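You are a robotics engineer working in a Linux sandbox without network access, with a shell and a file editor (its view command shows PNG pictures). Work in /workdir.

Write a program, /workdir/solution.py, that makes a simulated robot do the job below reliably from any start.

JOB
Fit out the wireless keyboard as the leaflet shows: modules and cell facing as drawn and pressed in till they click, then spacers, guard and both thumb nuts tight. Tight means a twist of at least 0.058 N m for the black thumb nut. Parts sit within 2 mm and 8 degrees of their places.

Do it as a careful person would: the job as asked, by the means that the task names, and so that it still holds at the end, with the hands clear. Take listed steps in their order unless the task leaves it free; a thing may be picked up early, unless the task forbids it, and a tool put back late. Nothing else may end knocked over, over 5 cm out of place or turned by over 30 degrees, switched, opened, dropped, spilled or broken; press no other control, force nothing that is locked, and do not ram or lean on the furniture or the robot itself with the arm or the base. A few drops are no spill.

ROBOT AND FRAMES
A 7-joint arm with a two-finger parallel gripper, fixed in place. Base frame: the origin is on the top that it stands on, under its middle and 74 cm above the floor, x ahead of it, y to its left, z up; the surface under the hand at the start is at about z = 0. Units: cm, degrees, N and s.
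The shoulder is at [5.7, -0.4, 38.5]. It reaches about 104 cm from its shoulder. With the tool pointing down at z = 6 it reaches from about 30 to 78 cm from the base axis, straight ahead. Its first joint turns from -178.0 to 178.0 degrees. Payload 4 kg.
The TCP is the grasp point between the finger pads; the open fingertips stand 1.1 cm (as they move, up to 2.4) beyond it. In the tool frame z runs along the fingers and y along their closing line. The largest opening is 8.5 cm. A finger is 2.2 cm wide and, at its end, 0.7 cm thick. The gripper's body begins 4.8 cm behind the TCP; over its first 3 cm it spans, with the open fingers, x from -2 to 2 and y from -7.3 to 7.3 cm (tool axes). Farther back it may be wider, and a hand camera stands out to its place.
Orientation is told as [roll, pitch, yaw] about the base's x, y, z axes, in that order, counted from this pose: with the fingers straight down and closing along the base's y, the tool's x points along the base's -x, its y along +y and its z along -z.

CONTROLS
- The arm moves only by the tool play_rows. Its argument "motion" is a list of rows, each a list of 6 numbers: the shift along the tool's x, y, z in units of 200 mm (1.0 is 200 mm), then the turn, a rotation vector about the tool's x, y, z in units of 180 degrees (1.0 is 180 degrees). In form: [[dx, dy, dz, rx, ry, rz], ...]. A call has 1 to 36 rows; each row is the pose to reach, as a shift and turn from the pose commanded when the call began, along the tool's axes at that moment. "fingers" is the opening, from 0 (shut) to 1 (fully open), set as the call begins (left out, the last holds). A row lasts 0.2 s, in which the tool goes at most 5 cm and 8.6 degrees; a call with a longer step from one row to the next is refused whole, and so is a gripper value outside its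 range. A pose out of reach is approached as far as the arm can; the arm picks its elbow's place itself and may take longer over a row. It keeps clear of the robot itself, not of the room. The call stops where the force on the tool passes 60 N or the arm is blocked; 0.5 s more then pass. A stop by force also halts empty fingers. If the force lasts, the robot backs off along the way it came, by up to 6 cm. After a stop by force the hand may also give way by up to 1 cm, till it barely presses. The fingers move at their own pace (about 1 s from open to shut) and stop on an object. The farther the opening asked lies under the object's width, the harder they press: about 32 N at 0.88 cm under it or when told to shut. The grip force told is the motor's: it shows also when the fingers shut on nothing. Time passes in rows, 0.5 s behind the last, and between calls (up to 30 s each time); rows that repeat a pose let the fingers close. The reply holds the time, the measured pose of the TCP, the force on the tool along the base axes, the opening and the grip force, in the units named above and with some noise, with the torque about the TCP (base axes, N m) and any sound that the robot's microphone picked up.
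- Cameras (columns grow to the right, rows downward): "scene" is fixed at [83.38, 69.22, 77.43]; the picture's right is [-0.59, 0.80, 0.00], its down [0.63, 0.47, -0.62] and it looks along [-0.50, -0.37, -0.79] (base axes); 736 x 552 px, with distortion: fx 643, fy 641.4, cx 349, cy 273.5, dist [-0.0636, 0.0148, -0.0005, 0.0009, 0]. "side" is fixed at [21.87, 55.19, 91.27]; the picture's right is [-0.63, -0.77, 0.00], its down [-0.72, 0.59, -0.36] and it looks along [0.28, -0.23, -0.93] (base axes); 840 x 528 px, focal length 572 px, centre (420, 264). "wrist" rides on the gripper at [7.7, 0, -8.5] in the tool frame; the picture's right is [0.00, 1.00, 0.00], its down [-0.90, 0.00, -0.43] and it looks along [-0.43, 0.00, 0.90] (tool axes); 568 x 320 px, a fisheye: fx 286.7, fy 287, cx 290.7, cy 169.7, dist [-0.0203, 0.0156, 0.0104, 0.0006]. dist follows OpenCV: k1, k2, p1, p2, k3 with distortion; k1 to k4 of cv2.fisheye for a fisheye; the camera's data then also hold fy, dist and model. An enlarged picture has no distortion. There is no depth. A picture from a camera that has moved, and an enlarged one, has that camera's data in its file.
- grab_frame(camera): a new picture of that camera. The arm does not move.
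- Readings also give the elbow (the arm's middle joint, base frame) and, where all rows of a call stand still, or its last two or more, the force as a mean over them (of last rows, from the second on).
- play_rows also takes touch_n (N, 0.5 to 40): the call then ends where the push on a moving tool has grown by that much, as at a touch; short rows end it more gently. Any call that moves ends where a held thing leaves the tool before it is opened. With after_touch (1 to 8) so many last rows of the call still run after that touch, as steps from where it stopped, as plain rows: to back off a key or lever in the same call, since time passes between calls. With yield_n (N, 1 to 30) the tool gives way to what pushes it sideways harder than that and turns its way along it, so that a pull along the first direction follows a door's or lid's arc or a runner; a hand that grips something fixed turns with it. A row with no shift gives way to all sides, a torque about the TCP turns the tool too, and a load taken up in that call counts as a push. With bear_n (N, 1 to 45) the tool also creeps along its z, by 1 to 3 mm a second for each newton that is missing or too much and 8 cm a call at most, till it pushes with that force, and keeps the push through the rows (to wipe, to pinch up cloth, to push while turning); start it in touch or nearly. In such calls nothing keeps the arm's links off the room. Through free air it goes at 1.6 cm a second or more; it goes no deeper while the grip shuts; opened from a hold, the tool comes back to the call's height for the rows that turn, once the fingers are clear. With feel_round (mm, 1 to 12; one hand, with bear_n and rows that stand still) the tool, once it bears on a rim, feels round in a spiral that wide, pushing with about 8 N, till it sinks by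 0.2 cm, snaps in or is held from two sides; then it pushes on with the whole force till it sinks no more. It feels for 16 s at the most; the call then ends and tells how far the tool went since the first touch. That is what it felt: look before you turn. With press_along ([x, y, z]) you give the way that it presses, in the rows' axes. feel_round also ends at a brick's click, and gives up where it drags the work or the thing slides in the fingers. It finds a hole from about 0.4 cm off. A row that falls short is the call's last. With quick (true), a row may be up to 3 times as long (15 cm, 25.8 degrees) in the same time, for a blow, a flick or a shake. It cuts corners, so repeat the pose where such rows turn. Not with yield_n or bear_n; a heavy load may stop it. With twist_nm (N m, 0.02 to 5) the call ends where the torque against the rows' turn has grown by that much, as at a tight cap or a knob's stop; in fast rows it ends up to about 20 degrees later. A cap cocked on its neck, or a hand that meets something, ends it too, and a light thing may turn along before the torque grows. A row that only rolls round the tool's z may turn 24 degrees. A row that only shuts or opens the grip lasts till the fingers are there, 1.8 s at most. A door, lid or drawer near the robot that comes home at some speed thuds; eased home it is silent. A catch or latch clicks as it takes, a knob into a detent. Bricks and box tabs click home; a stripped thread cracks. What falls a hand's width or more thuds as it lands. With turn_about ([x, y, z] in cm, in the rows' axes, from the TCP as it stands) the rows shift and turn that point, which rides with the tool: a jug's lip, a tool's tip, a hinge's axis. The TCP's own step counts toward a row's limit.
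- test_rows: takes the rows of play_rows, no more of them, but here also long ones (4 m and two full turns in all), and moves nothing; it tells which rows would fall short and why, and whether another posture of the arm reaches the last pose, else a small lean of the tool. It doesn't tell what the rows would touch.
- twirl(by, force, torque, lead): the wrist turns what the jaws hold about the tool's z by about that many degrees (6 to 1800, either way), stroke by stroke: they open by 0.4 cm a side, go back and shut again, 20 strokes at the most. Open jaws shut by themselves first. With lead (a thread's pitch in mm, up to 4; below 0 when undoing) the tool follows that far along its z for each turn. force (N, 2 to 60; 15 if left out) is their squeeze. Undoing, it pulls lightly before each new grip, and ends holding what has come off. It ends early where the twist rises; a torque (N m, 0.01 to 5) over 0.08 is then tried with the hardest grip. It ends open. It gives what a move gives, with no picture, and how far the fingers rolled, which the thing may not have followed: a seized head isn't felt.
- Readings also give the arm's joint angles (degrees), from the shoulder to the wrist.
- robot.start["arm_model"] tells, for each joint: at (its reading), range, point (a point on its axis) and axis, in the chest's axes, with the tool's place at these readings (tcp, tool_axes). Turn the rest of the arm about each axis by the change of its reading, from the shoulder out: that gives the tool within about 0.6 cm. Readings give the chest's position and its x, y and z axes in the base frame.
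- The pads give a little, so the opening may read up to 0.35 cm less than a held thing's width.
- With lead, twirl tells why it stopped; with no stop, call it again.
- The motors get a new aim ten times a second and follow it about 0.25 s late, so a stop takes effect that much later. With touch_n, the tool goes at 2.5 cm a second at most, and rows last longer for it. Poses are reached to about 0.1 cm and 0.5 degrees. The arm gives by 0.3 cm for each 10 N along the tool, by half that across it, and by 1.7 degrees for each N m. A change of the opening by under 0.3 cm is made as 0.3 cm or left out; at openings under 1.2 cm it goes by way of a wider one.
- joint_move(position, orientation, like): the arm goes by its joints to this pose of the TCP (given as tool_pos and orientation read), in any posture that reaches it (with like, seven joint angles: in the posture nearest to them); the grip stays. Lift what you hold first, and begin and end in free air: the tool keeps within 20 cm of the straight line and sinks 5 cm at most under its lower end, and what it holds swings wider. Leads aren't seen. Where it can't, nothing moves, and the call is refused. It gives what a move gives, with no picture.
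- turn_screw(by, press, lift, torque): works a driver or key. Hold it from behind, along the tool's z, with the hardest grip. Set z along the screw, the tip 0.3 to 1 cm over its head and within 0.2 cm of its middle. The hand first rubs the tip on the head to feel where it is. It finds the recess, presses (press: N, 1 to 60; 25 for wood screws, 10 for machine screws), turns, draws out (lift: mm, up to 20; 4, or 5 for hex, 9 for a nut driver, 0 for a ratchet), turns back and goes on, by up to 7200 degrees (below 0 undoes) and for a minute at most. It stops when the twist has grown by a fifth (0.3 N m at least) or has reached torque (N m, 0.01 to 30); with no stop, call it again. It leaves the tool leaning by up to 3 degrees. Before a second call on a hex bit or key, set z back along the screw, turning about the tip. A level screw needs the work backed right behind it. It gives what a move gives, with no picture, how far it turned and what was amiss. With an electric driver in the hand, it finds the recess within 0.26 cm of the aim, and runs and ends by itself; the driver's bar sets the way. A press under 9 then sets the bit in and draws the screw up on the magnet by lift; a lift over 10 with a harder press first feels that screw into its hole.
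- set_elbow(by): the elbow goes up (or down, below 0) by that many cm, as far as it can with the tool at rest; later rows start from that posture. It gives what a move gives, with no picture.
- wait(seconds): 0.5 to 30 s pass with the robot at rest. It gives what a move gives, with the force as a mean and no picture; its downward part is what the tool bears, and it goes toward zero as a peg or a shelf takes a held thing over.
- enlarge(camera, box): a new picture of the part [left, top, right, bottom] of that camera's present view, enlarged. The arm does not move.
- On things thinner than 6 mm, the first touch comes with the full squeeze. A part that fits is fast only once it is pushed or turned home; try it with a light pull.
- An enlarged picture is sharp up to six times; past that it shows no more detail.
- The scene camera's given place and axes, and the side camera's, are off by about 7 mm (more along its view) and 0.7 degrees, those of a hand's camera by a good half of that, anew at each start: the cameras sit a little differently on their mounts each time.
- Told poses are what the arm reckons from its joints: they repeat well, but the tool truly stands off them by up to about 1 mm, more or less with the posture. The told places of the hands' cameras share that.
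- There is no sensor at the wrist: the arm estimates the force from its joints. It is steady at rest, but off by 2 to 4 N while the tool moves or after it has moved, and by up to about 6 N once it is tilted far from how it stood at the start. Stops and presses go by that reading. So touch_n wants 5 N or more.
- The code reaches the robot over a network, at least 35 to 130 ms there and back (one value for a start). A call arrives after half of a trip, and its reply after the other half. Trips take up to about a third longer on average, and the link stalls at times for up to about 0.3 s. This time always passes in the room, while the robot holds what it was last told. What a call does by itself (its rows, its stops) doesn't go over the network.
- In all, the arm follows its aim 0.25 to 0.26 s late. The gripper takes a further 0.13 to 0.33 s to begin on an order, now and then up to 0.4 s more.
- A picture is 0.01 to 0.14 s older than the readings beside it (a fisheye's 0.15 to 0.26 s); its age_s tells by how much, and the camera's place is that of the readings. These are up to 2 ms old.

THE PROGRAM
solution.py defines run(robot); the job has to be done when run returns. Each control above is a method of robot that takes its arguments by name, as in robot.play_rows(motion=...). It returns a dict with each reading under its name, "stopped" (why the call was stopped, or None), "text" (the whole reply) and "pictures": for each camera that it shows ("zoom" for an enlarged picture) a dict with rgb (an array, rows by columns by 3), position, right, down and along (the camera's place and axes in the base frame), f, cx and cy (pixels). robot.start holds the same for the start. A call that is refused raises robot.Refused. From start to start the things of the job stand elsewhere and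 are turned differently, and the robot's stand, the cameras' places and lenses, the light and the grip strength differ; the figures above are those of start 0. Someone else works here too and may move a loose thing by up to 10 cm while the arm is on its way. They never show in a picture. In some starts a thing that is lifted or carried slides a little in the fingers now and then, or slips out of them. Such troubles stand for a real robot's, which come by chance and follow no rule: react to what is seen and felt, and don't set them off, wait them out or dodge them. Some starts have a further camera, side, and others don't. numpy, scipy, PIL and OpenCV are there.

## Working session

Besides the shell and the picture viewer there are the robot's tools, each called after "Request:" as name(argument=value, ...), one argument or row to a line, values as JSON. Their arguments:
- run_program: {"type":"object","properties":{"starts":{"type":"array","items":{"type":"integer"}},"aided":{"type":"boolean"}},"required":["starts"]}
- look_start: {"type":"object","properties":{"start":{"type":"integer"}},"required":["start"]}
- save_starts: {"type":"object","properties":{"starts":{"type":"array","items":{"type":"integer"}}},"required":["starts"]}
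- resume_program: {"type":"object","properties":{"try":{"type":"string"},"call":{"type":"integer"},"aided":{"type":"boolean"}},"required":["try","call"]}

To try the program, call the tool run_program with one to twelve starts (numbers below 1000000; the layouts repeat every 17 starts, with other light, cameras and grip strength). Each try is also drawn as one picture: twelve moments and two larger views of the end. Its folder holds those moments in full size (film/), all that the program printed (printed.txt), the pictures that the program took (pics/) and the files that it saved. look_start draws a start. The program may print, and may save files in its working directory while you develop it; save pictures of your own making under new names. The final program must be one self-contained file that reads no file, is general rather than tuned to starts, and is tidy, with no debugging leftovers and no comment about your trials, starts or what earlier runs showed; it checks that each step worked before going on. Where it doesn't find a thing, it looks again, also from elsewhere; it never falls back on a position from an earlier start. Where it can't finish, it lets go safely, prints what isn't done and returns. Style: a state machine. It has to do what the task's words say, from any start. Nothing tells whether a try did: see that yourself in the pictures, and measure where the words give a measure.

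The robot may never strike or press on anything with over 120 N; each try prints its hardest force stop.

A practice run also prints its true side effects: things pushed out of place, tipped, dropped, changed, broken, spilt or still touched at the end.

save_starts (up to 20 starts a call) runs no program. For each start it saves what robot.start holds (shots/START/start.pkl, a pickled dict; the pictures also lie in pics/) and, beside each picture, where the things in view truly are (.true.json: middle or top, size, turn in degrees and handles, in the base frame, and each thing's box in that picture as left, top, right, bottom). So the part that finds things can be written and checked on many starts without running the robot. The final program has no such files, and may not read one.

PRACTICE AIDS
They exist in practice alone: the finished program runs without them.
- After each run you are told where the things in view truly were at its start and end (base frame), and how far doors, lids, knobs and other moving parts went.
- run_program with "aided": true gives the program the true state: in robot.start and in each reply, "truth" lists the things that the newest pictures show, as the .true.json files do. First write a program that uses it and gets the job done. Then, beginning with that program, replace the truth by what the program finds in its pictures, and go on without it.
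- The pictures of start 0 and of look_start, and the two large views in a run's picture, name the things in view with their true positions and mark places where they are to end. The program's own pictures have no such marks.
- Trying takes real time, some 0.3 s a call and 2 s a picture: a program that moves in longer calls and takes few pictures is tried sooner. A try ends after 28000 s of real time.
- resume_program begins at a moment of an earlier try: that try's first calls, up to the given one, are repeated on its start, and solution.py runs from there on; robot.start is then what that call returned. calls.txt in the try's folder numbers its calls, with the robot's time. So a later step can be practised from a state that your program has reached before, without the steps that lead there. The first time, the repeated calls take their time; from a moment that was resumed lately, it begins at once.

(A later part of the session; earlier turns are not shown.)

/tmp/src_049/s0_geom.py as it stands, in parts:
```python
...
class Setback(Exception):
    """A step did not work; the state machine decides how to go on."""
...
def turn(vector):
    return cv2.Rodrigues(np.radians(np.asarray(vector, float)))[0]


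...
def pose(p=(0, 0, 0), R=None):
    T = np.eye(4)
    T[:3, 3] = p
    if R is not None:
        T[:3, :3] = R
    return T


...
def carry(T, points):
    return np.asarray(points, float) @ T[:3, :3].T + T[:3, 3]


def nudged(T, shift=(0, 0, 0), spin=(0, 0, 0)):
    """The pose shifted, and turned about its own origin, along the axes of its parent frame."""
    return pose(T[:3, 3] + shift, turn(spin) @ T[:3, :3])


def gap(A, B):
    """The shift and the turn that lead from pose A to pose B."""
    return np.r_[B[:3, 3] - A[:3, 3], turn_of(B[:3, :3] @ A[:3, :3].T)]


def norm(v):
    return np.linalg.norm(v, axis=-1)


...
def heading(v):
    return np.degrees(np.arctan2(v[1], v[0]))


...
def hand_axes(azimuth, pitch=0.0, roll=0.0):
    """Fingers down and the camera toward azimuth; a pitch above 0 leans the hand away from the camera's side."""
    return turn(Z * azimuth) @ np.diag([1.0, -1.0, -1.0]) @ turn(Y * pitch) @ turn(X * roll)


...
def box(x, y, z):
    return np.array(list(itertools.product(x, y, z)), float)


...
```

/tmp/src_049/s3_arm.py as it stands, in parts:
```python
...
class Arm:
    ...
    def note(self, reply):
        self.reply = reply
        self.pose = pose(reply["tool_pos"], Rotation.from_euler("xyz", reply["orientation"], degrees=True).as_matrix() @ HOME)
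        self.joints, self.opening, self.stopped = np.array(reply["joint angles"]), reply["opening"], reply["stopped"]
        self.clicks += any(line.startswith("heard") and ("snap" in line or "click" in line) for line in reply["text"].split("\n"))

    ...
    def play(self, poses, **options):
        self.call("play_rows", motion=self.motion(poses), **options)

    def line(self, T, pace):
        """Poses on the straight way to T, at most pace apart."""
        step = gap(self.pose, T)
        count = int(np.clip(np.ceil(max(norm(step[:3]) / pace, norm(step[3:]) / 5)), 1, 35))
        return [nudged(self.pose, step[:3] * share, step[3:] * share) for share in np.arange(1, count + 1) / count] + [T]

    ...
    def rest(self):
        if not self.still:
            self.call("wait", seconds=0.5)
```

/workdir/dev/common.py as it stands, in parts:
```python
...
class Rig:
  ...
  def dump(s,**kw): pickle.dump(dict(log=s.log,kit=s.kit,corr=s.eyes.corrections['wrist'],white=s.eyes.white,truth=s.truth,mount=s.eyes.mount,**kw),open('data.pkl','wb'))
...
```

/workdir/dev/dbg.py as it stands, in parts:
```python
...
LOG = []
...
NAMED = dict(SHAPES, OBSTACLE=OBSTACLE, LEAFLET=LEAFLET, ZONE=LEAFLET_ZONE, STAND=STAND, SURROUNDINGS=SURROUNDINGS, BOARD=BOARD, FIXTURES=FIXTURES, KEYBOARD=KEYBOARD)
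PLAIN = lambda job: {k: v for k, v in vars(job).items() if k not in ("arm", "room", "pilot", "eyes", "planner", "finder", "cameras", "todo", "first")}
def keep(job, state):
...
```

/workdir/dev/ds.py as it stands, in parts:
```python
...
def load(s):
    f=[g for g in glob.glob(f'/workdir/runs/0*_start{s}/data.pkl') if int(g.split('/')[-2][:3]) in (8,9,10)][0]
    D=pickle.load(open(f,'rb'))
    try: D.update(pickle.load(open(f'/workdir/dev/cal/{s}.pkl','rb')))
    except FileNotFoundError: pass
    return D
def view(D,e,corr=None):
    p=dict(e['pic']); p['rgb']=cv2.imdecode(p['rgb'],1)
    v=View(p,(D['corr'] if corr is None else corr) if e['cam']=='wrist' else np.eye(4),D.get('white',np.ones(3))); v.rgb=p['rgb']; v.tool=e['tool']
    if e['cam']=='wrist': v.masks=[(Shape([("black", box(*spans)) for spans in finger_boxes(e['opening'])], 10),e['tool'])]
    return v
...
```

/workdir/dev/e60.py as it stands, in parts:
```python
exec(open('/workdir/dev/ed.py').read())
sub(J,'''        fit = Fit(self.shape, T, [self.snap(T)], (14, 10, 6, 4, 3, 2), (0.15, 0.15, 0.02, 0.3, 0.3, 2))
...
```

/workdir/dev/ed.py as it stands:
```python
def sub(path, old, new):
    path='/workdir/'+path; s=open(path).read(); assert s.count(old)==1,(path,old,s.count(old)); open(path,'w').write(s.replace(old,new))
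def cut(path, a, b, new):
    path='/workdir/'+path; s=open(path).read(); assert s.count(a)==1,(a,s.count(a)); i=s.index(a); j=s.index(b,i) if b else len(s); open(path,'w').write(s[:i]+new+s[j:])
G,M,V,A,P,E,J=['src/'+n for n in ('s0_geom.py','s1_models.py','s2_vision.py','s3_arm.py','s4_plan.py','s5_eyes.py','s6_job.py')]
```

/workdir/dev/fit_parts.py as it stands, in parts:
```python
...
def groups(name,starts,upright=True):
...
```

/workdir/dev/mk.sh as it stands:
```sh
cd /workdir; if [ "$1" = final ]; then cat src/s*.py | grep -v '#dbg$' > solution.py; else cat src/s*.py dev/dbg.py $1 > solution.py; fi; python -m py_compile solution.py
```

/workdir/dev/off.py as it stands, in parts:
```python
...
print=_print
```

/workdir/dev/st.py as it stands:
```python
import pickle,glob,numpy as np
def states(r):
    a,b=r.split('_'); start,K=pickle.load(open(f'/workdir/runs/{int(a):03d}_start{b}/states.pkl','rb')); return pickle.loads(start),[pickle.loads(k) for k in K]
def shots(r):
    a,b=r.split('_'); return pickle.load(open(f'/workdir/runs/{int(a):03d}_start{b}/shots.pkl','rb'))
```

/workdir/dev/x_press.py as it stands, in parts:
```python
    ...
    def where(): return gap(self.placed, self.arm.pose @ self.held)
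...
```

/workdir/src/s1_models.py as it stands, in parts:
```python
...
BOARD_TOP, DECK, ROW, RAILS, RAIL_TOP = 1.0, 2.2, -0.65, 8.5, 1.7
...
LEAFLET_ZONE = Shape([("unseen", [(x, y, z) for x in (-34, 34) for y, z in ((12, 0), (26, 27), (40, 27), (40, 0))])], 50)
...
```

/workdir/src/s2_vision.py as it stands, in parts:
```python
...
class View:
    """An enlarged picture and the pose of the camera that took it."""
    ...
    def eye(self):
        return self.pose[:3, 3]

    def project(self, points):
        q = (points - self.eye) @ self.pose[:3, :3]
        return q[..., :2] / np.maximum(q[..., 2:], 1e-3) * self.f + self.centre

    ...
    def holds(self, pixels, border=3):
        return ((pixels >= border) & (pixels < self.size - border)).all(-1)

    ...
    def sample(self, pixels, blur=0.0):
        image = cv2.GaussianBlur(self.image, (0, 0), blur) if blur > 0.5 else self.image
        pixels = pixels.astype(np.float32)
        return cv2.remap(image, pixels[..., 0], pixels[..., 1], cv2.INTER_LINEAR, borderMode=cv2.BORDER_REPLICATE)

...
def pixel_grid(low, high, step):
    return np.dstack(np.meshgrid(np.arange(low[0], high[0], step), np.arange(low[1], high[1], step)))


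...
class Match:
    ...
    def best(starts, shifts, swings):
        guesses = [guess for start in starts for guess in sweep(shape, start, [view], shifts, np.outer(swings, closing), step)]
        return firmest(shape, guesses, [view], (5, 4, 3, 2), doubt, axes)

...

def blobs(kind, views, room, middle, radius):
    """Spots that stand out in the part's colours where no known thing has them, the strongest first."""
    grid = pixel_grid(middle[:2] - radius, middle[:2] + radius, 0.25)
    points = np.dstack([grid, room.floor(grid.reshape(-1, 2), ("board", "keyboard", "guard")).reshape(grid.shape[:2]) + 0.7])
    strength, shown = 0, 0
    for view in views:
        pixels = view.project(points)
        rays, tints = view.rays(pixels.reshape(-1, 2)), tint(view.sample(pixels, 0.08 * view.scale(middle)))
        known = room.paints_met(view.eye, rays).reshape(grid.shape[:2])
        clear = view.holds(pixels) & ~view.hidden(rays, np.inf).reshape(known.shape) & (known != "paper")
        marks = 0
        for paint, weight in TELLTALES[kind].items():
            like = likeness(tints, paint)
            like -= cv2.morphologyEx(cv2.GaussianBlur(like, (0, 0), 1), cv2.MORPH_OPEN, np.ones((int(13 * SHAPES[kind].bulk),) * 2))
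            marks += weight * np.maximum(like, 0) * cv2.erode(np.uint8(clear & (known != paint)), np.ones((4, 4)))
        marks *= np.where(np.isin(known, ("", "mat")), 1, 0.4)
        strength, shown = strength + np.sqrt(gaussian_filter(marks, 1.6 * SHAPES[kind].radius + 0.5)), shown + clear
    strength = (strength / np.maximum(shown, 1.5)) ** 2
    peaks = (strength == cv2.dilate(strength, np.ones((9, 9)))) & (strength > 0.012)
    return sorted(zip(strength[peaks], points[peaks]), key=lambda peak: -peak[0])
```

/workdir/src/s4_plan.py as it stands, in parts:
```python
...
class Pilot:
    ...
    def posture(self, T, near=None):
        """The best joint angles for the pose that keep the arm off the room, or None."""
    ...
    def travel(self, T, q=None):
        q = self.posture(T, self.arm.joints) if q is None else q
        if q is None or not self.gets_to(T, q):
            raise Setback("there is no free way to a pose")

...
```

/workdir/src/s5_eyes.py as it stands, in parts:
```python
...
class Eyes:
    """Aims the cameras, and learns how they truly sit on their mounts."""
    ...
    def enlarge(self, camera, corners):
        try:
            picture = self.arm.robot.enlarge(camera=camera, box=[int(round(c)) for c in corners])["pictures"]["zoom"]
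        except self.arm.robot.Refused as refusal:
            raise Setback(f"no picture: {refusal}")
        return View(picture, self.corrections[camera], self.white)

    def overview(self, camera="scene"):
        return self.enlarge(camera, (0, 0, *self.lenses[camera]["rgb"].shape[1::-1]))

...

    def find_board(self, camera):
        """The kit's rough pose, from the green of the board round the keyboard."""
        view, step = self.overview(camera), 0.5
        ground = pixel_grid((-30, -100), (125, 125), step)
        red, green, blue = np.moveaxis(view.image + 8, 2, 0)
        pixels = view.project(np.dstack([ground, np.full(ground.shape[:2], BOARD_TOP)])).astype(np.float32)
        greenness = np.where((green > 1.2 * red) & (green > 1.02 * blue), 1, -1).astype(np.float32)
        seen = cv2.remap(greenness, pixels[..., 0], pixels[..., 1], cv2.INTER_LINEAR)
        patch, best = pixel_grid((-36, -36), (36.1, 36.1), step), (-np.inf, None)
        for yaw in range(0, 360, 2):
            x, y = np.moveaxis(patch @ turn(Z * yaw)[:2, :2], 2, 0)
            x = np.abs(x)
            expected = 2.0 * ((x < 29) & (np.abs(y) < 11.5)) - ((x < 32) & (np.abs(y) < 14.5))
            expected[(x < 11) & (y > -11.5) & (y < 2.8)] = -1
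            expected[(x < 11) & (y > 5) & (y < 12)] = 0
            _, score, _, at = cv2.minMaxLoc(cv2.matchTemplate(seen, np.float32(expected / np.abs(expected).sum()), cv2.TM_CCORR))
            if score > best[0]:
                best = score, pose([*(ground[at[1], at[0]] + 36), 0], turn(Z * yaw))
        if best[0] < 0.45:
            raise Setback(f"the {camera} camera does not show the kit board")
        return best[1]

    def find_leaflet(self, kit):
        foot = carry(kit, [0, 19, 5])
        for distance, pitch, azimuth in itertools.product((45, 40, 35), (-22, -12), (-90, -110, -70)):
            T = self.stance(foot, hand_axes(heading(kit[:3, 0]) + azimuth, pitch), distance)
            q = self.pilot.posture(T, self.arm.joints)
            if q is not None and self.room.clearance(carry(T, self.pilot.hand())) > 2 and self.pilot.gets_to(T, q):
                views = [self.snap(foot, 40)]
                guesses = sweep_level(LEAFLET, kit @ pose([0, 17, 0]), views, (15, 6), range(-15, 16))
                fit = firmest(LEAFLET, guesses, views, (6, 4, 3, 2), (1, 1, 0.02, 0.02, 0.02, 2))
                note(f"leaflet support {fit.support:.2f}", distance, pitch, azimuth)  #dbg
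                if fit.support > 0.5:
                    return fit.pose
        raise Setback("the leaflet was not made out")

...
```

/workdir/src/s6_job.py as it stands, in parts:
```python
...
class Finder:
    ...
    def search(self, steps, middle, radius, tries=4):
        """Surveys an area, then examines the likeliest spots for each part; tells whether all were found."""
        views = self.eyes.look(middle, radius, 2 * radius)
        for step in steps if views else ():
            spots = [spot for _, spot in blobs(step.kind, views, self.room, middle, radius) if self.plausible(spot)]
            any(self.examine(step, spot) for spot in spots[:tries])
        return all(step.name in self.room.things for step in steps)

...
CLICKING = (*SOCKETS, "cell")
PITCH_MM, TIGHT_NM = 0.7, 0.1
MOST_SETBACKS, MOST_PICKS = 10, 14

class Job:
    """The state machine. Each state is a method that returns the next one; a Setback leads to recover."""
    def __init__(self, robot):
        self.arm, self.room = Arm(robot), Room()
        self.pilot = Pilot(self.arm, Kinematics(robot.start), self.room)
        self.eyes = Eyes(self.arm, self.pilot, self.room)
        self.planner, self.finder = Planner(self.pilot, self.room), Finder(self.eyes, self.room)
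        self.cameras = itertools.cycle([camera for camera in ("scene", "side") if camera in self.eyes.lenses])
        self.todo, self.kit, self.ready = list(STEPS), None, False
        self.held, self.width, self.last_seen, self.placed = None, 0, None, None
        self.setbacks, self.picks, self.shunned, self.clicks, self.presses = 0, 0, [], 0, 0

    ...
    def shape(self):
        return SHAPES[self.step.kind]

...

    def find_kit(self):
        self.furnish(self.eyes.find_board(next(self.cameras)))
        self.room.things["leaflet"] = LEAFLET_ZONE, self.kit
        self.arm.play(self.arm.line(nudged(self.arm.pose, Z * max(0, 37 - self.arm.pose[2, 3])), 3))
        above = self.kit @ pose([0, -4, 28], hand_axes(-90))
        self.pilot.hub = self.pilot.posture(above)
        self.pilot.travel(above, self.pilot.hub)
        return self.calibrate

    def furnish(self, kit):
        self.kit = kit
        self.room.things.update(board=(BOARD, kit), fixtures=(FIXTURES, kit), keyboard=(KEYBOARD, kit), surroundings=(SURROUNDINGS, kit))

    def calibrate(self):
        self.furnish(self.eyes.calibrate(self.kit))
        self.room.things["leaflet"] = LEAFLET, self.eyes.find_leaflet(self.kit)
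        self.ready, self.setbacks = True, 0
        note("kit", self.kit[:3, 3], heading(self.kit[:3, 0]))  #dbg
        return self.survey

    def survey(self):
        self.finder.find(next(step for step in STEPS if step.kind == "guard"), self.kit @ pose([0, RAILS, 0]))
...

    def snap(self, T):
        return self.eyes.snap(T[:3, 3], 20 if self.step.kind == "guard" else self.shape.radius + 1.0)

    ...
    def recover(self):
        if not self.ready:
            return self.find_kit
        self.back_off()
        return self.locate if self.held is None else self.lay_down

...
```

View /workdir/runs/054_start162/film.png

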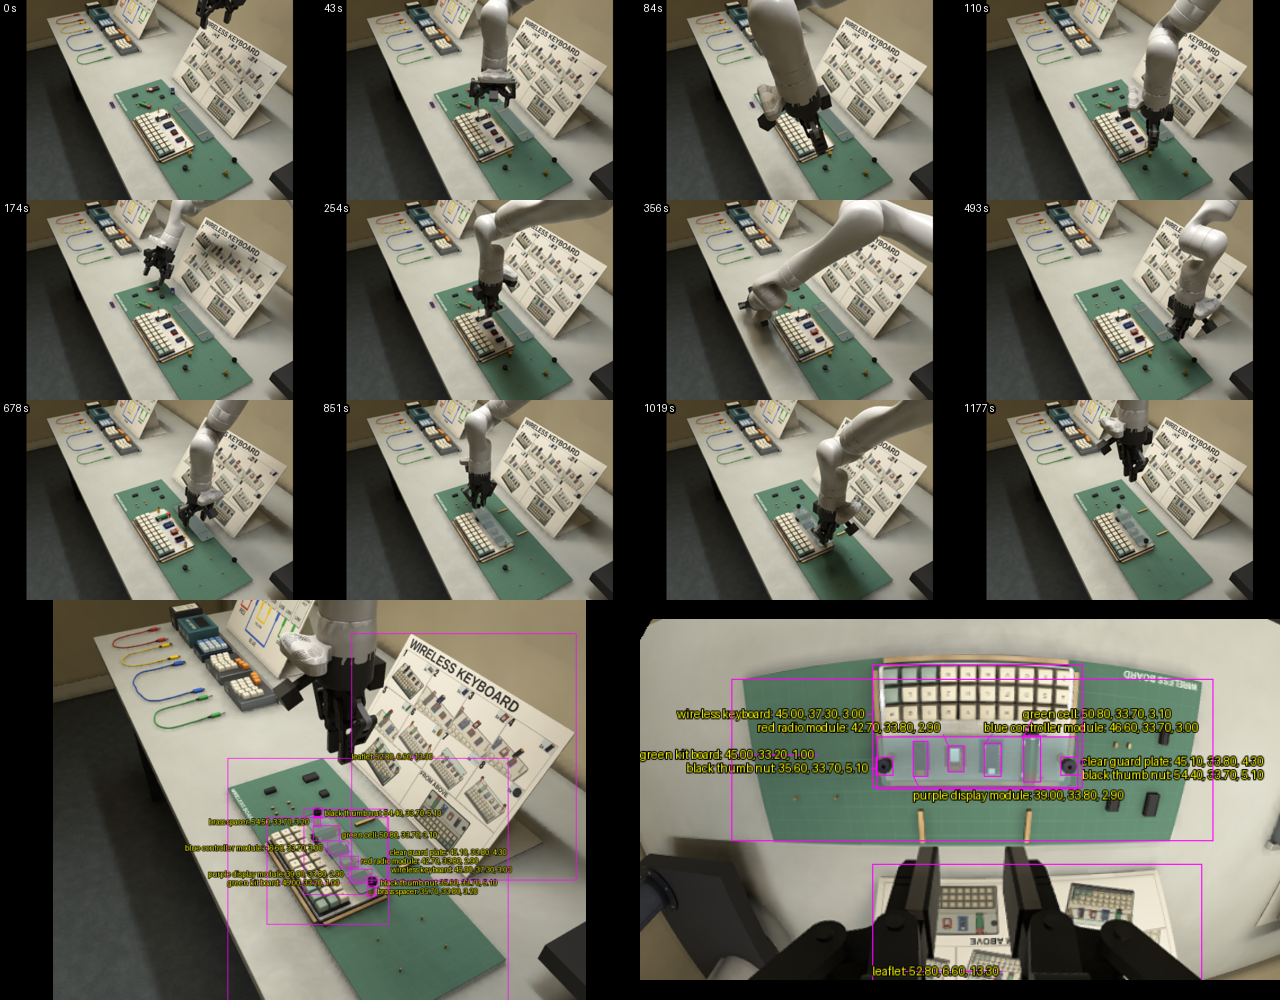

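```bash
cd /workdir && cat dev/off.py && head -5 runs/054_start162/log.txt && cat > dev/t60.py <<'EOF'
exec(open('/workdir/dev/off.py').read())
import re
rows=[]
for d in sorted(glob.glob('/workdir/runs/0*_start*/')):
    if not os.path.exists(d+'shots.pkl') or not os.path.exists(d+'log.txt'): continue
    log=open(d+'log.txt').read()
    m=re.search(r'\n\s+kit \[\s*([-\d.]+)\s+([-\d.]+)\s+([-\d.]+)\s*\] ([-\d.]+)',log)
    if not m: continue
    kit=pose([float(m[1]),float(m[2]),0],turn(Z*float(m[4])))
    S=pickle.load(open(d+'shots.pkl','rb'))
    for s in S[:3]:
        if s['cam']=='wrist': continue
        p=dict(s['pic']); p['rgb']=cv2.imdecode(p['rgb'],1)
        rows.append((d.split('/')[-2],s['cam'],p,kit))
pickle.dump([(a,b,dict(p,rgb=cv2.imencode('.jpg',p['rgb'],[1,98])[1]),k) for a,b,p,k in rows],open('/workdir/dev/boards.pkl','wb'))
for a,cam,p,kit in rows:
    v=View(p,np.eye(4))
    pts=carry(kit,box(np.r_[np.arange(-27,-13,1.),np.arange(13,27,1.)],np.arange(-9,9,1.),[1]))
    px=v.project(pts); px=px[v.holds(px)]
    c=v.sample(px[None])[0]+8
    t=carry(kit,box(np.arange(-27,27,1.),[-14,-15,-16],[0])); t=v.project(t); t=t[v.holds(t)]
    tc=np.median(v.sample(t[None])[0]+8,0) if len(t) else np.zeros(3)
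    med=np.median(c,0); w=np.percentile(v.image.reshape(-1,3),90,axis=0)+8
    print(a,cam,med.round(),f'g/r {med[1]/med[0]:.2f} g/b {med[1]/med[2]:.2f}  table g/r {tc[1]/tc[0]:.2f} g/b {tc[1]/tc[2]:.2f}  p90 g/r {w[1]/w[0]:.2f} g/b {w[1]/w[2]:.2f}')
EOF
python dev/t60.py | sort -k7 | awk '{print}' > /tmp/b.txt; wc -l /tmp/b.txt; python - <<'EOF'
import re
L=open('/tmp/b.txt').read().strip().split('\n')
k=lambda l: float(re.search(r'g/r ([\d.]+)',l)[1])
L.sort(key=k); print('\n'.join(L[:10]+['..']+L[-4:]))
k=lambda l: float(re.search(r'g/b ([\d.]+)',l)[1])
L.sort(key=k); print('\n'.join(L[:6]+['..']+L[-3:]))
EOF
```

```text
"""offline: rebuild a Job from a saved state (no robot)"""
import sys,pickle,os
os.environ['OMP_NUM_THREADS']='1'; os.environ['OPENBLAS_NUM_THREADS']='1'
sys.path.insert(0,'/workdir/dev')
import glob
src=''.join(open(f).read() for f in sorted(glob.glob('/workdir/src/s*.py')))+open('/workdir/dev/dbg.py').read()
exec(compile(src,'sol','exec'))
from st import states,shots
class Fake:
    class Refused(Exception): pass
    def __init__(s,start): s.start=start
    def test_rows(s,**k): return dict(text='')
def job_at(r,i):
    start,K=states(r); S=K[i]
    for c in start["pictures"].values(): c["rgb"]=np.zeros(c["rgb"],np.uint8)
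    job=Job(Fake(start)); JOB[0]=job
    vars(job).update(S["plain"]); job.todo=STEPS[len(STEPS)-S["todo"]:]; job.pilot.hub=S["hub"]; job.arm.note(S["reply"])
    job.eyes.corrections,job.eyes.white,job.eyes.mount=S["eyes"]; job.room.things.update({n:(NAMED[k],T) for n,(k,T) in S["things"].items()})
    job.hold(job.held,job.width); return job
def view_at(r,k,job):
    s=shots(r)[k]; p=dict(s['pic']); p['rgb']=cv2.imdecode(p['rgb'],1)
    v=View(p,job.eyes.corrections[s['cam']],job.eyes.white)
    v.masks=[(Shape([("black",box(*sp)) for sp in finger_boxes(s['opening'])],10),s['tool'])]
    return v,s
def drawn(v,shape,T,col=(0,255,0),im=None):
    im=np.clip(v.image[:,:,::-1],0,255).astype(np.uint8).copy() if im is None else im
    for p in outline(shape,T,v)[1]: cv2.circle(im,tuple(int(x) for x in p),2,col,-1)
    return im
def flush():
    _print('\n'.join(LOG)); LOG.clear()
print=_print
   == [0] call 0 find_kit blue module t=0 (pic 0)
!! find_kit: the scene camera does not show the kit board
   == [1] call 1 recover blue module t=0
   == [2] call 1 find_kit blue module t=0 (pic 1)
   == [3] call 4 calibrate blue module t=7 (pic 2) (pic 3) (pic 4) (pic 5) (pic 6) (pic 7) (pic 8) (pic 9) (pic 10)
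96 /tmp/b.txt
054_start162 scene [104. 122.  96.] g/r 1.17 g/b 1.28  table g/r 0.86 g/b 1.15  p90 g/r 0.86 g/b 1.15
052_start140 scene [115. 142. 114.] g/r 1.24 g/b 1.25  table g/r 0.91 g/b 1.11  p90 g/r 0.90 g/b 1.13
054_start173 scene [115. 145. 120.] g/r 1.26 g/b 1.21  table g/r 0.94 g/b 1.09  p90 g/r 0.94 g/b 1.09
050_start135 scene [116. 147. 119.] g/r 1.26 g/b 1.23  table g/r 0.94 g/b 1.09  p90 g/r 0.93 g/b 1.10
049_start115 scene [ 97. 123.  97.] g/r 1.27 g/b 1.27  table g/r 0.94 g/b 1.13  p90 g/r 0.94 g/b 1.14
050_start126 scene [ 94. 120.  90.] g/r 1.27 g/b 1.34  table g/r 0.94 g/b 1.19  p90 g/r 0.94 g/b 1.19
054_start166 scene [106. 138. 107.] g/r 1.29 g/b 1.29  table g/r 0.96 g/b 1.15  p90 g/r 0.95 g/b 1.16
054_start162 side [ 96. 125. 104.] g/r 1.29 g/b 1.20  table g/r 0.97 g/b 1.09  p90 g/r 0.97 g/b 1.10
049_start122 scene [ 84. 109.  90.] g/r 1.29 g/b 1.21  table g/r 0.97 g/b 1.08  p90 g/r 0.96 g/b 1.09
041_start107 scene [ 94. 121.  98.] g/r 1.29 g/b 1.23  table g/r 0.95 g/b 1.10  p90 g/r 0.94 g/b 1.10
..
037_start12 scene [ 96. 139. 126.] g/r 1.44 g/b 1.10  table g/r 1.04 g/b 0.99  p90 g/r 1.03 g/b 1.00
049_start119 scene [ 85. 122. 110.] g/r 1.44 g/b 1.11  table g/r 1.06 g/b 1.01  p90 g/r 1.05 g/b 1.01
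049_start124 scene [ 82. 118. 101.] g/r 1.44 g/b 1.17  table g/r 1.05 g/b 1.04  p90 g/r 1.04 g/b 1.06
053_start161 scene [ 82. 124. 111.] g/r 1.52 g/b 1.12  table g/r 1.08 g/b 1.02  p90 g/r 1.07 g/b 1.03
054_start165 scene [126. 181. 168.] g/r 1.44 g/b 1.08  table g/r 1.01 g/b 1.00  p90 g/r 1.01 g/b 1.00
054_start163 scene [ 83. 119. 108.] g/r 1.43 g/b 1.10  table g/r 1.04 g/b 1.01  p90 g/r 1.02 g/b 1.02
037_start12 scene [ 96. 139. 126.] g/r 1.44 g/b 1.10  table g/r 1.04 g/b 0.99  p90 g/r 1.03 g/b 1.00
021_start0 scene [ 76. 106.  96.] g/r 1.40 g/b 1.11  table g/r 1.03 g/b 1.01  p90 g/r 1.03 g/b 1.01
054_start168 scene [102. 144. 129.] g/r 1.41 g/b 1.11  table g/r 1.02 g/b 1.01  p90 g/r 1.01 g/b 1.01
049_start119 scene [ 85. 122. 110.] g/r 1.44 g/b 1.11  table g/r 1.06 g/b 1.01  p90 g/r 1.05 g/b 1.01
..
049_start125 scene [ 76. 100.  78.] g/r 1.31 g/b 1.28  table g/r 0.96 g/b 1.13  p90 g/r 0.96 g/b 1.14
054_start166 scene [106. 138. 107.] g/r 1.29 g/b 1.29  table g/r 0.96 g/b 1.15  p90 g/r 0.95 g/b 1.16
050_start126 scene [ 94. 120.  90.] g/r 1.27 g/b 1.34  table g/r 0.94 g/b 1.19  p90 g/r 0.94 g/b 1.19
```

```bash
cd /workdir && cat > dev/e61.py <<'EOF'
exec(open('/workdir/dev/ed.py').read())
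sub(E,'''        red, green, blue = np.moveaxis(view.image + 8, 2, 0)
''','''        red, green, blue = np.moveaxis((view.image + 8) / np.percentile(view.image + 8, 90, axis=(0, 1)), 2, 0)
''')
sub(E,'(green > 1.2 * red) & (green > 1.02 * blue)','(green > 1.18 * red) & (green > 0.97 * blue)')
sub(E,'''        if best[0] < 0.45:
''','''        note(f"board {camera} score {best[0]:.2f}", best[1][:3, 3], heading(best[1][:3, 0]))  #dbg
        if best[0] < 0.45:
''')
EOF
python dev/e61.py && cat > dev/t61.py <<'EOF'
exec(open('/workdir/dev/off.py').read())
rows=pickle.load(open('/workdir/dev/boards.pkl','rb'))
part=int(sys.argv[1])
for a,cam,p,kit in rows[part::2]:
    p=dict(p,rgb=cv2.imdecode(p['rgb'],1))
    e=Eyes.__new__(Eyes); e.overview=lambda c: View(p,np.eye(4))
    LOG.clear()
    try:
        T=e.find_board(cam); g=gap(kit,T)
        print(a,cam,LOG[-1].split('score')[1][:5],f'{norm(g[:2]):.1f} {g[5]:.0f}')
    except Setback as s: print(a,cam,'FAIL',LOG)
EOF
(python dev/t61.py 0 > /tmp/a0 & python dev/t61.py 1 > /tmp/a1; wait); cat /tmp/a0 /tmp/a1 | sort -k3 -n | head -12; cat /tmp/a0 /tmp/a1 | sort -k4 -n | tail -5;  cat /tmp/a0 /tmp/a1 | sort -k5 -n | sed -n '1,2p;$p'; grep 162 /tmp/a?
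```

```text
053_start150 scene  0.73 3.2 0
041_start105 scene  0.76 3.9 -2
054_start162 side  0.77 1.5 2
052_start141 scene  0.78 1.0 -1
036_start6 scene  0.79 1.6 -2
050_start134 side  0.79 0.7 -2
036_start7 scene  0.80 3.3 -2
041_start113 scene  0.80 2.7 -1
052_start147 scene  0.80 2.3 1
036_start9 scene  0.81 1.5 -2
041_start108 scene  0.81 3.7 -2
050_start130 scene  0.81 1.4 1
053_start150 scene  0.73 3.2 0
036_start7 scene  0.80 3.3 -2
041_start108 scene  0.81 3.7 -2
041_start105 scene  0.76 3.9 -2
054_start165 scene  0.82 4.3 -1
021_start0 scene  0.86 2.0 -2
021_start1 scene  0.84 0.5 -2
054_start162 side  0.77 1.5 2
/tmp/a0:054_start162 side  0.77 1.5 2
/tmp/a1:054_start162 scene  0.82 0.9 0
```

```bash
cd /workdir && cat > dev/e62.py <<'EOF'
exec(open('/workdir/dev/ed.py').read())
sub(J,'''for camera in ("scene", "side") if camera''','''for camera in ("scene", "side", "wrist", "wrist") if camera''')
sub(J,'''        self.arm.play(self.arm.line(nudged(self.arm.pose, Z * max(0, 37 - self.arm.pose[2, 3])), 3))
        above = self.kit''','''        self.rise(37)
        above = self.kit''')
sub(J,'''    def furnish(self, kit):''','''    def rise(self, height):
        self.arm.play(self.arm.line(nudged(self.arm.pose, Z * max(0, height - self.arm.pose[2, 3])), 3))

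    def look_elsewhere(self):
        """Turns the raised hand a little way round the base, so that every camera gets another view of the table."""
        self.rise(45)
        swivel = Z * (-20 if self.setbacks % 8 in (2, 3, 4, 5) else 20)
        self.arm.play(self.arm.line(pose(R=turn(swivel)) @ self.arm.pose, 3))
        self.arm.rest()
        return self.find_kit

    def furnish(self, kit):''')
sub(J,'''        if not self.ready:
            return self.find_kit
''','''        if not self.ready:
            return self.look_elsewhere
''')
EOF
python dev/e62.py; python - <<'EOF'
import pickle,glob,re
import numpy as np
# start poses and the kit's bearing
seen=set()
for d in sorted(glob.glob('/workdir/runs/05[34]_*')):
    log=open(d+'/log.txt').read()
    m=re.search(r'\n\s+kit \[\s*([-\d.]+)\s+([-\d.]+)\s+([-\d.]+)\s*\] ([-\d.]+)',log)
    s=pickle.loads(pickle.load(open(d+'/states.pkl','rb'))[0])
    print(d[-3:],int(d[-3:])%17,s['tool_pos'],s['orientation'],m.groups(),list(s['pictures']), np.round(s['pictures']['scene']['position']))
EOF
```

```text
150 14 [6.57, 49.48, 35.97] [0.0, 0.1, 0.0] ('44.94', '33.15', '0.07', '179.76') ['scene', 'wrist', 'side'] [111.  89.  35.]
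151 15 [52.74, 13.09, 32.5] [0.0, 0.0, -0.1] ('38.16', '44.99', '0.03', '89.88') ['scene', 'wrist', 'side'] [71. 82. 80.]
152 16 [54.32, 0.74, 25.84] [0.0, 0.0, 0.0] ('48.15', '15.51', '0.02', '45.04') ['scene', 'wrist', 'side'] [ 21. -56.  61.]
153 0 [54.39, 0.84, 28.49] [0.1, -0.2, 0.0] ('45.', '33.14', '0.', '179.97') ['scene', 'wrist', 'side'] [ 3. 55. 83.]
154 1 [12.12, 44.35, 33.41] [0.1, 0.0, 0.1] ('44.95', '33.21', '0.01', '179.89') ['scene', 'wrist', 'side'] [83. 97. 62.]
155 2 [35.56, 27.05, 27.98] [0.0, 0.0, 0.1] ('55.2', '8.47', '0.04', '44.96') ['scene', 'wrist', 'side'] [123.   9.  73.]
156 3 [28.05, 46.54, 28.99] [-0.1, 0.0, 0.0] ('45.04', '33.06', '0.03', '-179.87') ['scene', 'wrist', 'side'] [95. 62. 77.]
157 4 [58.02, 5.98, 26.04] [0.0, 0.0, 0.0] ('55.24', '8.43', '0.01', '44.78') ['scene', 'wrist', 'side'] [112.  -1.  83.]
158 5 [48.07, 25.37, 31.83] [0.0, -0.1, 0.0] ('55.3', '8.39', '0.01', '45.01') ['scene', 'wrist', 'side'] [128.  -3.  64.]
159 6 [12.95, 46.2, 35.19] [0.1, 0.1, -0.1] ('38.14', '40.06', '-0.06', '89.69') ['scene', 'wrist', 'side'] [62. 90. 76.]
160 7 [-1.67, 49.74, 33.51] [0.0, 0.0, 0.0] ('33.16', '44.99', '0.01', '90.1') ['scene', 'wrist', 'side'] [82. -7. 69.]
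161 8 [54.24, -3.08, 35.26] [0.0, 0.0, 0.0] ('55.24', '8.41', '0.04', '45.0') ['scene', 'wrist', 'side'] [106.   0.  79.]
162 9 [52.33, 14.64, 35.22] [0.0, 0.0, 0.1] ('44.94', '33.17', '-0.02', '179.93') ['scene', 'wrist', 'side'] [-7. 68. 70.]
163 10 [51.39, -17.66, 35.71] [0.0, 0.0, 0.0] ('55.24', '8.37', '-0.', '45.03') ['scene', 'wrist', 'side'] [119.  19.  71.]
164 11 [24.04, 42.38, 31.94] [0.0, 0.0, 0.0] ('51.69', '11.9', '0.03', '45.07') ['scene', 'wrist', 'side'] [97. 29. 82.]
165 12 [50.43, 14.01, 26.55] [0.0, 0.0, 0.0] ('55.26', '8.31', '0.03', '44.92') ['scene', 'wrist', 'side'] [115.  -4.  70.]
166 13 [50.35, -20.38, 36.33] [0.0, 0.0, 0.1] ('44.66', '4.89', '0.02', '44.95') ['scene', 'wrist', 'side'] [112.  17.  65.]
167 14 [45.72, 29.41, 35.24] [0.1, 0.0, -0.1] ('45.', '33.16', '0.03', '179.94') ['scene', 'wrist', 'side'] [105.  49.  76.]
168 15 [8.93, 45.14, 32.5] [0.0, 0.0, 0.0] ('38.2', '45.', '0.02', '89.95') ['scene', 'wrist', 'side'] [81. 90. 60.]
169 16 [55.92, -17.46, 28.49] [0.0, -0.1, 0.0] ('48.18', '15.45', '-0.02', '44.97') ['scene', 'wrist', 'side'] [ 33. -60.  63.]
170 0 [54.15, -4.52, 31.79] [0.0, -0.1, -0.1] ('45.04', '33.1', '-0.01', '179.81') ['scene', 'wrist', 'side'] [80. 71. 81.]
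171 1 [30.09, 30.91, 34.81] [0.0, 0.0, 0.0] ('44.99', '33.19', '0.01', '-179.97') ['scene', 'wrist', 'side'] [105.  77.  63.]
172 2 [40.73, 23.34, 26.91] [0.0, 0.0, 0.0] ('55.26', '8.39', '-0.03', '44.81') ['scene', 'wrist', 'side'] [110.  13.  84.]
173 3 [12.75, 44.18, 28.86] [0.0, 0.0, 0.0] ('44.99', '33.18', '0.01', '179.82') ['scene', 'wrist', 'side'] [100.  75.  65.]
```

```bash
cd /workdir && cat > dev/e63.py <<'EOF'
exec(open('/workdir/dev/ed.py').read())
sub(J,'''        self.cameras = itertools.cycle([camera for camera in ("scene", "side", "wrist", "wrist") if camera in self.eyes.lenses])
''','''        self.lookouts = itertools.cycle(LOOKOUTS)
''')
sub(J,'''PITCH_MM, TIGHT_NM = 0.7, 0.1
''','''LOOKOUTS = [pose(R=turn(Z * bearing)) @ pose([38, 0, 52], hand_axes(180)) for bearing in (25, -15, 60, -50)]
PITCH_MM, TIGHT_NM = 0.7, 0.1
''')
cut(J,'    def find_kit(self):','    def furnish(self, kit):','''    def find_kit(self):
        cameras = ["wrist"] * (self.setbacks > 0) + ["scene", "side"]
        self.furnish(self.eyes.find_board([camera for camera in cameras if camera in self.eyes.lenses]))
        self.room.things["leaflet"] = LEAFLET_ZONE, self.kit
        self.rise(37)
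        above = self.kit @ pose([0, -4, 28], hand_axes(-90))
        self.pilot.hub = self.pilot.posture(above)
        self.pilot.travel(above, self.pilot.hub)
        return self.calibrate

    def look_elsewhere(self):
        """Takes the hand to the next lookout, high over the table."""
        self.rise(45)
        self.pilot.travel(next(self.lookouts))
        self.arm.rest()
        return self.find_kit

    def rise(self, height):
        self.arm.play(self.arm.line(nudged(self.arm.pose, Z * max(0, height - self.arm.pose[2, 3])), 3))

''')
cut(E,'    def overview(self, camera="scene"):','    def snap(','''    def overview(self, camera):
        return self.enlarge(camera, (0, 0, *self.lenses[camera]["rgb"].shape[1::-1]))

''')
cut(E,'    def find_board(self, camera):','    def find_leaflet(','''    def find_board(self, cameras):
        """The kit's rough pose, from the first of these cameras that shows it."""
        for camera in cameras:
            score, kit = match_board(self.overview(camera))
            note(f"board {camera} score {score:.2f}", kit[:3, 3], heading(kit[:3, 0]))  #dbg
            if score > 0.55:
                return kit
        raise Setback("no camera shows the kit board")

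''')
sub(V,'''def blobs(kind, views, room, middle, radius):''','''def match_board(view, step=0.5):
    """How well the view shows the green of the board round the keyboard, and the kit's pose in which it does so best."""
    ground = pixel_grid((-30, -100), (125, 125), step)
    red, green, blue = np.moveaxis((view.image + 8) / np.percentile(view.image + 8, 90, axis=(0, 1)), 2, 0)
    pixels = view.project(np.dstack([ground, np.full(ground.shape[:2], BOARD_TOP)])).astype(np.float32)
    greenness = np.where((green > 1.18 * red) & (green > 0.97 * blue), 1, -1).astype(np.float32)
    seen = cv2.remap(greenness, pixels[..., 0], pixels[..., 1], cv2.INTER_LINEAR)
    patch, found = pixel_grid((-36, -36), (36.1, 36.1), step), []
    for yaw in range(0, 360, 2):
        x, y = np.moveaxis(patch @ turn(Z * yaw)[:2, :2], 2, 0)
        x = np.abs(x)
        expected = 2.0 * ((x < 29) & (np.abs(y) < 11.5)) - ((x < 32) & (np.abs(y) < 14.5))
        expected[(x < 11) & (y > -11.5) & (y < 2.8)] = -1
        expected[(x < 11) & (y > 5) & (y < 12)] = 0
        _, score, _, at = cv2.minMaxLoc(cv2.matchTemplate(seen, np.float32(expected / np.abs(expected).sum()), cv2.TM_CCORR))
        found.append((score, pose([*(ground[at[1], at[0]] + 36), 0], turn(Z * yaw))))
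    return max(found, key=lambda entry: entry[0])


def blobs(kind, views, room, middle, radius):''')
sub('dev/dbg.py','"finder", "cameras",','"finder", "lookouts",')
EOF
python dev/e63.py; cat > dev/x_wrist.py <<'EOF'

_find = Eyes.find_board
def _only_wrist(self, cameras):
    return _find(self, [c for c in cameras if c == "wrist"])
Eyes.find_board = _only_wrist
def _survey(self):
    self.tests = getattr(self, "tests", 0) + 1
    if self.tests > 1:
        return None
    self.ready = False
    raise Setback("test: once more")
Job.survey = _survey
EOF
sh dev/mk.sh dev/x_wrist.py
```

```text
(no output)
```

Request:
run_program(
  starts=[150,151,152,155,160,166],
)

```text
start 150: the program ran to its end; ended at 136 s after 71 calls; force stops 0; side effects: none; picture: runs/055_start150/film.png
truly, at the start (base frame, cm): clear guard plate middle [45.0, 24.7, 1.9], turned 180.0 degrees; brass spacer middle [25.4, 43.3, 2.0], turned -25.0 degrees; brass spacer middle [24.1, 25.0, 2.0], turned -142.0 degrees; blue controller module middle [58.7, 24.9, 1.6], turned -118.0 degrees; red radio module middle [67.8, 44.2, 1.6], turned -46.0 degrees; purple display module middle [65.5, 27.1, 1.6], turned 32.0 degrees; green cell middle [59.2, 40.8, 1.7], turned 109.0 degrees; black thumb nut middle [22.4, 19.0, 0.8], turned -77.0 degrees; black thumb nut middle [29.3, 38.2, 1.7], turned 167.0 degrees
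truly, at the end (base frame, cm): clear guard plate middle [45.0, 24.7, 1.9], turned 180.0 degrees; brass spacer middle [25.4, 43.3, 2.0], turned -25.0 degrees; brass spacer middle [24.1, 25.0, 2.0], turned -142.0 degrees; blue controller module middle [58.7, 24.9, 1.6], turned -118.0 degrees; red radio module middle [67.8, 44.2, 1.6], turned -46.0 degrees; purple display module middle [65.5, 27.1, 1.6], turned 32.0 degrees; green cell middle [59.2, 40.8, 1.7], turned 109.0 degrees; black thumb nut middle [22.4, 19.0, 0.8], turned -77.0 degrees; black thumb nut middle [29.3, 38.2, 1.7], turned 167.0 degrees; wireless keyboard middle [45.0, 37.4, 3.0], turned 180.0 degrees; green kit board middle [45.0, 33.2, 1.0], turned 180.0 degrees; leaflet middle [53.5, 6.8, 13.3], turned 173.0 degrees
find_kit: no camera shows the kit board
look_elsewhere: there is no free way to a pose
look_elsewhere: there is no free way to a pose
_survey: test: once more
look_elsewhere: there is no free way to a pose
look_elsewhere: there is no free way to a pose
look_elsewhere: there is no free way to a pose

start 151: the program ran to its end; ended at 173 s after 76 calls; force stops 0; side effects: none; picture: runs/055_start151/film.png
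truly, at the start (base frame, cm): clear guard plate middle [29.7, 45.0, 1.9], turned 90.0 degrees; brass spacer middle [30.6, 65.5, 2.0], turned -84.0 degrees; brass spacer middle [24.3, 60.5, 0.5], turned 90.0 degrees; blue controller module middle [28.4, 31.3, 1.6], turned 110.0 degrees; red radio module middle [38.6, 24.8, 1.6], turned -117.0 degrees; purple display module middle [33.3, 14.8, 0.7], turned -4.0 degrees; green cell middle [42.8, 30.7, 1.7], turned -178.0 degrees; black thumb nut middle [37.5, 64.5, 1.7], turned -155.0 degrees; black thumb nut middle [41.1, 65.8, 1.7], turned 76.0 degrees; green plug middle [41.5, -13.5, 0.5], turned 90.0 degrees; wireless keyboard middle [42.4, 45.0, 3.0], turned 90.0 degrees
truly, at the end (base frame, cm): clear guard plate middle [29.7, 45.0, 1.9], turned 90.0 degrees; brass spacer middle [30.6, 65.5, 2.0], turned -84.0 degrees; brass spacer middle [24.3, 60.5, 0.5], turned 90.0 degrees; blue controller module middle [28.4, 31.3, 1.6], turned 110.0 degrees; red radio module middle [38.6, 24.8, 1.6], turned -117.0 degrees; purple display module middle [33.3, 14.8, 0.7], turned -4.0 degrees; green cell middle [42.8, 30.7, 1.7], turned -178.0 degrees; black thumb nut middle [37.5, 64.5, 1.7], turned -155.0 degrees; black thumb nut middle [41.1, 65.8, 1.7], turned 76.0 degrees; wireless keyboard middle [42.4, 45.0, 3.0], turned 90.0 degrees; green kit board middle [38.2, 45.0, 1.0], turned 90.0 degrees; leaflet middle [12.0, 35.2, 13.3], turned 83.0 degrees
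find_kit: no camera shows the kit board
look_elsewhere: there is no free way to a pose
look_elsewhere: there is no free way to a pose
_survey: test: once more
find_kit: no camera shows the kit board
look_elsewhere: there is no free way to a pose
look_elsewhere: there is no free way to a pose

start 152: the program ran to its end; ended at 144 s after 68 calls; force stops 0; side effects: none; picture: runs/055_start152/film.png
truly, at the start (base frame, cm): clear guard plate middle [42.2, 21.4, 1.9], turned 45.0 degrees; brass spacer middle [53.8, 31.3, 2.0], turned 65.0 degrees; brass spacer middle [62.5, 27.9, 2.0], turned 46.0 degrees; blue controller module middle [36.8, -2.0, 1.6], turned 94.0 degrees; red radio module middle [41.8, -4.7, 1.6], turned -50.0 degrees; purple display module middle [33.7, -7.8, 1.6], turned 166.0 degrees; green cell middle [45.9, -0.8, 1.7], turned -124.0 degrees; black thumb nut middle [67.7, 24.8, 1.7], turned -55.0 degrees; black thumb nut middle [54.4, 37.5, 1.7], turned -10.0 degrees; wireless keyboard middle [51.2, 12.5, 3.0], turned 45.0 degrees; green kit board middle [48.2, 15.4, 1.0], turned 45.0 degrees; leaflet middle [26.3, 29.9, 13.3], turned 45.0 degrees
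truly, at the end (base frame, cm): clear guard plate middle [42.2, 21.4, 1.9], turned 45.0 degrees; brass spacer middle [53.8, 31.3, 2.0], turned 65.0 degrees; brass spacer middle [62.5, 27.9, 2.0], turned 46.0 degrees; blue controller module middle [36.8, -2.0, 1.6], turned 94.0 degrees; red radio module middle [41.8, -4.7, 1.6], turned -50.0 degrees; purple display module middle [33.7, -7.8, 1.6], turned 166.0 degrees; green cell middle [45.9, -0.8, 1.7], turned -124.0 degrees; black thumb nut middle [67.7, 24.8, 1.7], turned -55.0 degrees; black thumb nut middle [54.4, 37.5, 1.7], turned -10.0 degrees; wireless keyboard middle [51.2, 12.5, 3.0], turned 45.0 degrees; green kit board middle [48.2, 15.4, 1.0], turned 45.0 degrees; leaflet middle [26.3, 29.9, 13.3], turned 45.0 degrees
find_kit: no camera shows the kit board
look_elsewhere: there is no free way to a pose
look_elsewhere: there is no free way to a pose
_survey: test: once more

start 155: the program ran to its end; ended at 138 s after 68 calls; force stops 0; side effects: none; picture: runs/055_start155/film.png
truly, at the start (base frame, cm): clear guard plate middle [49.3, 14.4, 1.9], turned 45.0 degrees; brass spacer middle [56.1, 28.6, 0.5], turned 21.0 degrees; brass spacer middle [80.4, 17.6, 2.0], turned 76.0 degrees; blue controller module middle [38.3, -6.3, 1.6], turned 161.0 degrees; red radio module middle [52.7, -13.8, 0.6], turned 138.0 degrees; purple display module middle [44.6, -6.9, 1.6], turned 55.0 degrees; green cell middle [45.8, -0.8, 1.7], turned -146.0 degrees; black thumb nut middle [67.2, 31.1, 1.7], turned -34.0 degrees; black thumb nut middle [69.8, 25.0, 1.7], turned -58.0 degrees; leaflet middle [37.0, 27.3, 13.3], turned 43.0 degrees; green kit board middle [55.3,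 8.4, 1.0], turned 45.0 degrees; wireless keyboard middle [58.3, 5.4, 3.0], turned 45.0 degrees
truly, at the end (base frame, cm): clear guard plate middle [49.3, 14.4, 1.9], turned 45.0 degrees; brass spacer middle [56.1, 28.6, 0.5], turned 21.0 degrees; brass spacer middle [80.4, 17.6, 2.0], turned 76.0 degrees; blue controller module middle [38.3, -6.3, 1.6], turned 161.0 degrees; red radio module middle [52.7, -13.8, 0.6], turned 138.0 degrees; purple display module middle [44.6, -6.9, 1.6], turned 55.0 degrees; green cell middle [45.8, -0.8, 1.7], turned -146.0 degrees; black thumb nut middle [67.2, 31.1, 1.7], turned -34.0 degrees; black thumb nut middle [69.8, 25.0, 1.7], turned -58.0 degrees; wireless keyboard middle [58.3, 5.4, 3.0], turned 45.0 degrees; green kit board middle [55.3, 8.4, 1.0], turned 45.0 degrees; leaflet middle [37.0, 27.3, 13.3], turned 43.0 degrees
find_kit: no camera shows the kit board
look_elsewhere: there is no free way to a pose
look_elsewhere: there is no free way to a pose
_survey: test: once more

start 160: the program ran to its end; ended at 168 s after 76 calls; force stops 0; side effects: none; picture: runs/055_start160/film.png
truly, at the start (base frame, cm): clear guard plate middle [24.7, 45.0, 1.9], turned 90.0 degrees; brass spacer middle [43.0, 61.8, 2.0], turned -100.0 degrees; brass spacer middle [45.6, 70.0, 1.0], turned -52.0 degrees; blue controller module middle [19.2, 29.9, 0.5], turned 170.0 degrees; red radio module middle [43.2, 25.3, 1.6], turned 80.0 degrees; purple display module middle [26.9, 31.1, 1.6], turned -166.0 degrees; green cell middle [42.0, 29.8, 1.7], turned -86.0 degrees; black thumb nut middle [20.2, 67.9, 0.8], turned -90.0 degrees; black thumb nut middle [23.2, 62.1, 1.7], turned -14.0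 degrees; leaflet middle [7.3, 48.2, 13.3], turned 92.0 degrees
truly, at the end (base frame, cm): clear guard plate middle [24.7, 45.0, 1.9], turned 90.0 degrees; brass spacer middle [43.0, 61.8, 2.0], turned -100.0 degrees; brass spacer middle [45.6, 70.0, 1.0], turned -52.0 degrees; blue controller module middle [19.2, 29.9, 0.5], turned 170.0 degrees; red radio module middle [43.2, 25.3, 1.6], turned 80.0 degrees; purple display module middle [26.9, 31.1, 1.6], turned -166.0 degrees; green cell middle [42.0, 29.8, 1.7], turned -86.0 degrees; black thumb nut middle [20.2, 67.9, 0.8], turned -90.0 degrees; black thumb nut middle [23.2, 62.1, 1.7], turned -14.0 degrees; wireless keyboard middle [37.4, 45.0, 3.0], turned 90.0 degrees; green kit board middle [33.2, 45.0, 1.0], turned 90.0 degrees; leaflet middle [7.3, 48.2, 13.3], turned 92.0 degrees
find_kit: no camera shows the kit board
look_elsewhere: there is no free way to a pose
look_elsewhere: there is no free way to a pose
_survey: test: once more
find_kit: no camera shows the kit board
look_elsewhere: there is no free way to a pose
look_elsewhere: there is no free way to a pose

start 166: the program ran to its end; ended at 154 s after 68 calls; force stops 0; side effects: none; picture: runs/055_start166/film.png
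truly, at the start (base frame, cm): clear guard plate middle [38.7, 10.8, 1.9], turned 45.0 degrees; brass spacer middle [58.6, 10.1, 2.0], turned 62.0 degrees; brass spacer middle [62.4, 20.7, 2.0], turned 56.0 degrees; blue controller module middle [26.3, 2.1, 1.6], turned -167.0 degrees; red radio module middle [32.6, -10.8, 1.6], turned 75.0 degrees; purple display module middle [35.4, -18.4, 1.6], turned 73.0 degrees; green cell middle [39.0, -11.2, 1.7], turned -13.0 degrees; black thumb nut middle [56.9, 26.8, 1.7], turned -74.0 degrees; black thumb nut middle [55.2, 13.2, 1.7], turned -22.0 degrees; wireless keyboard middle [47.7, 1.8, 3.0], turned 45.0 degrees; green kit board middle [44.7, 4.8, 1.0], turned 45.0 degrees
truly, at the end (base frame, cm): clear guard plate middle [38.7, 10.8, 1.9], turned 45.0 degrees; brass spacer middle [58.6, 10.1, 2.0], turned 62.0 degrees; brass spacer middle [62.4, 20.7, 2.0], turned 56.0 degrees; blue controller module middle [26.3, 2.1, 1.6], turned -167.0 degrees; red radio module middle [32.6, -10.8, 1.6], turned 75.0 degrees; purple display module middle [35.4, -18.4, 1.6], turned 73.0 degrees; green cell middle [39.0, -11.2, 1.7], turned -13.0 degrees; black thumb nut middle [56.9, 26.8, 1.7], turned -74.0 degrees; black thumb nut middle [55.2, 13.2, 1.7], turned -22.0 degrees; wireless keyboard middle [47.7, 1.8, 3.0], turned 45.0 degrees; green kit board middle [44.7, 4.8, 1.0], turned 45.0 degrees; leaflet middle [28.2, 25.7, 13.3], turned 46.0 degrees
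find_kit: no camera shows the kit board
look_elsewhere: there is no free way to a pose
look_elsewhere: there is no free way to a pose
_survey: test: once more
```

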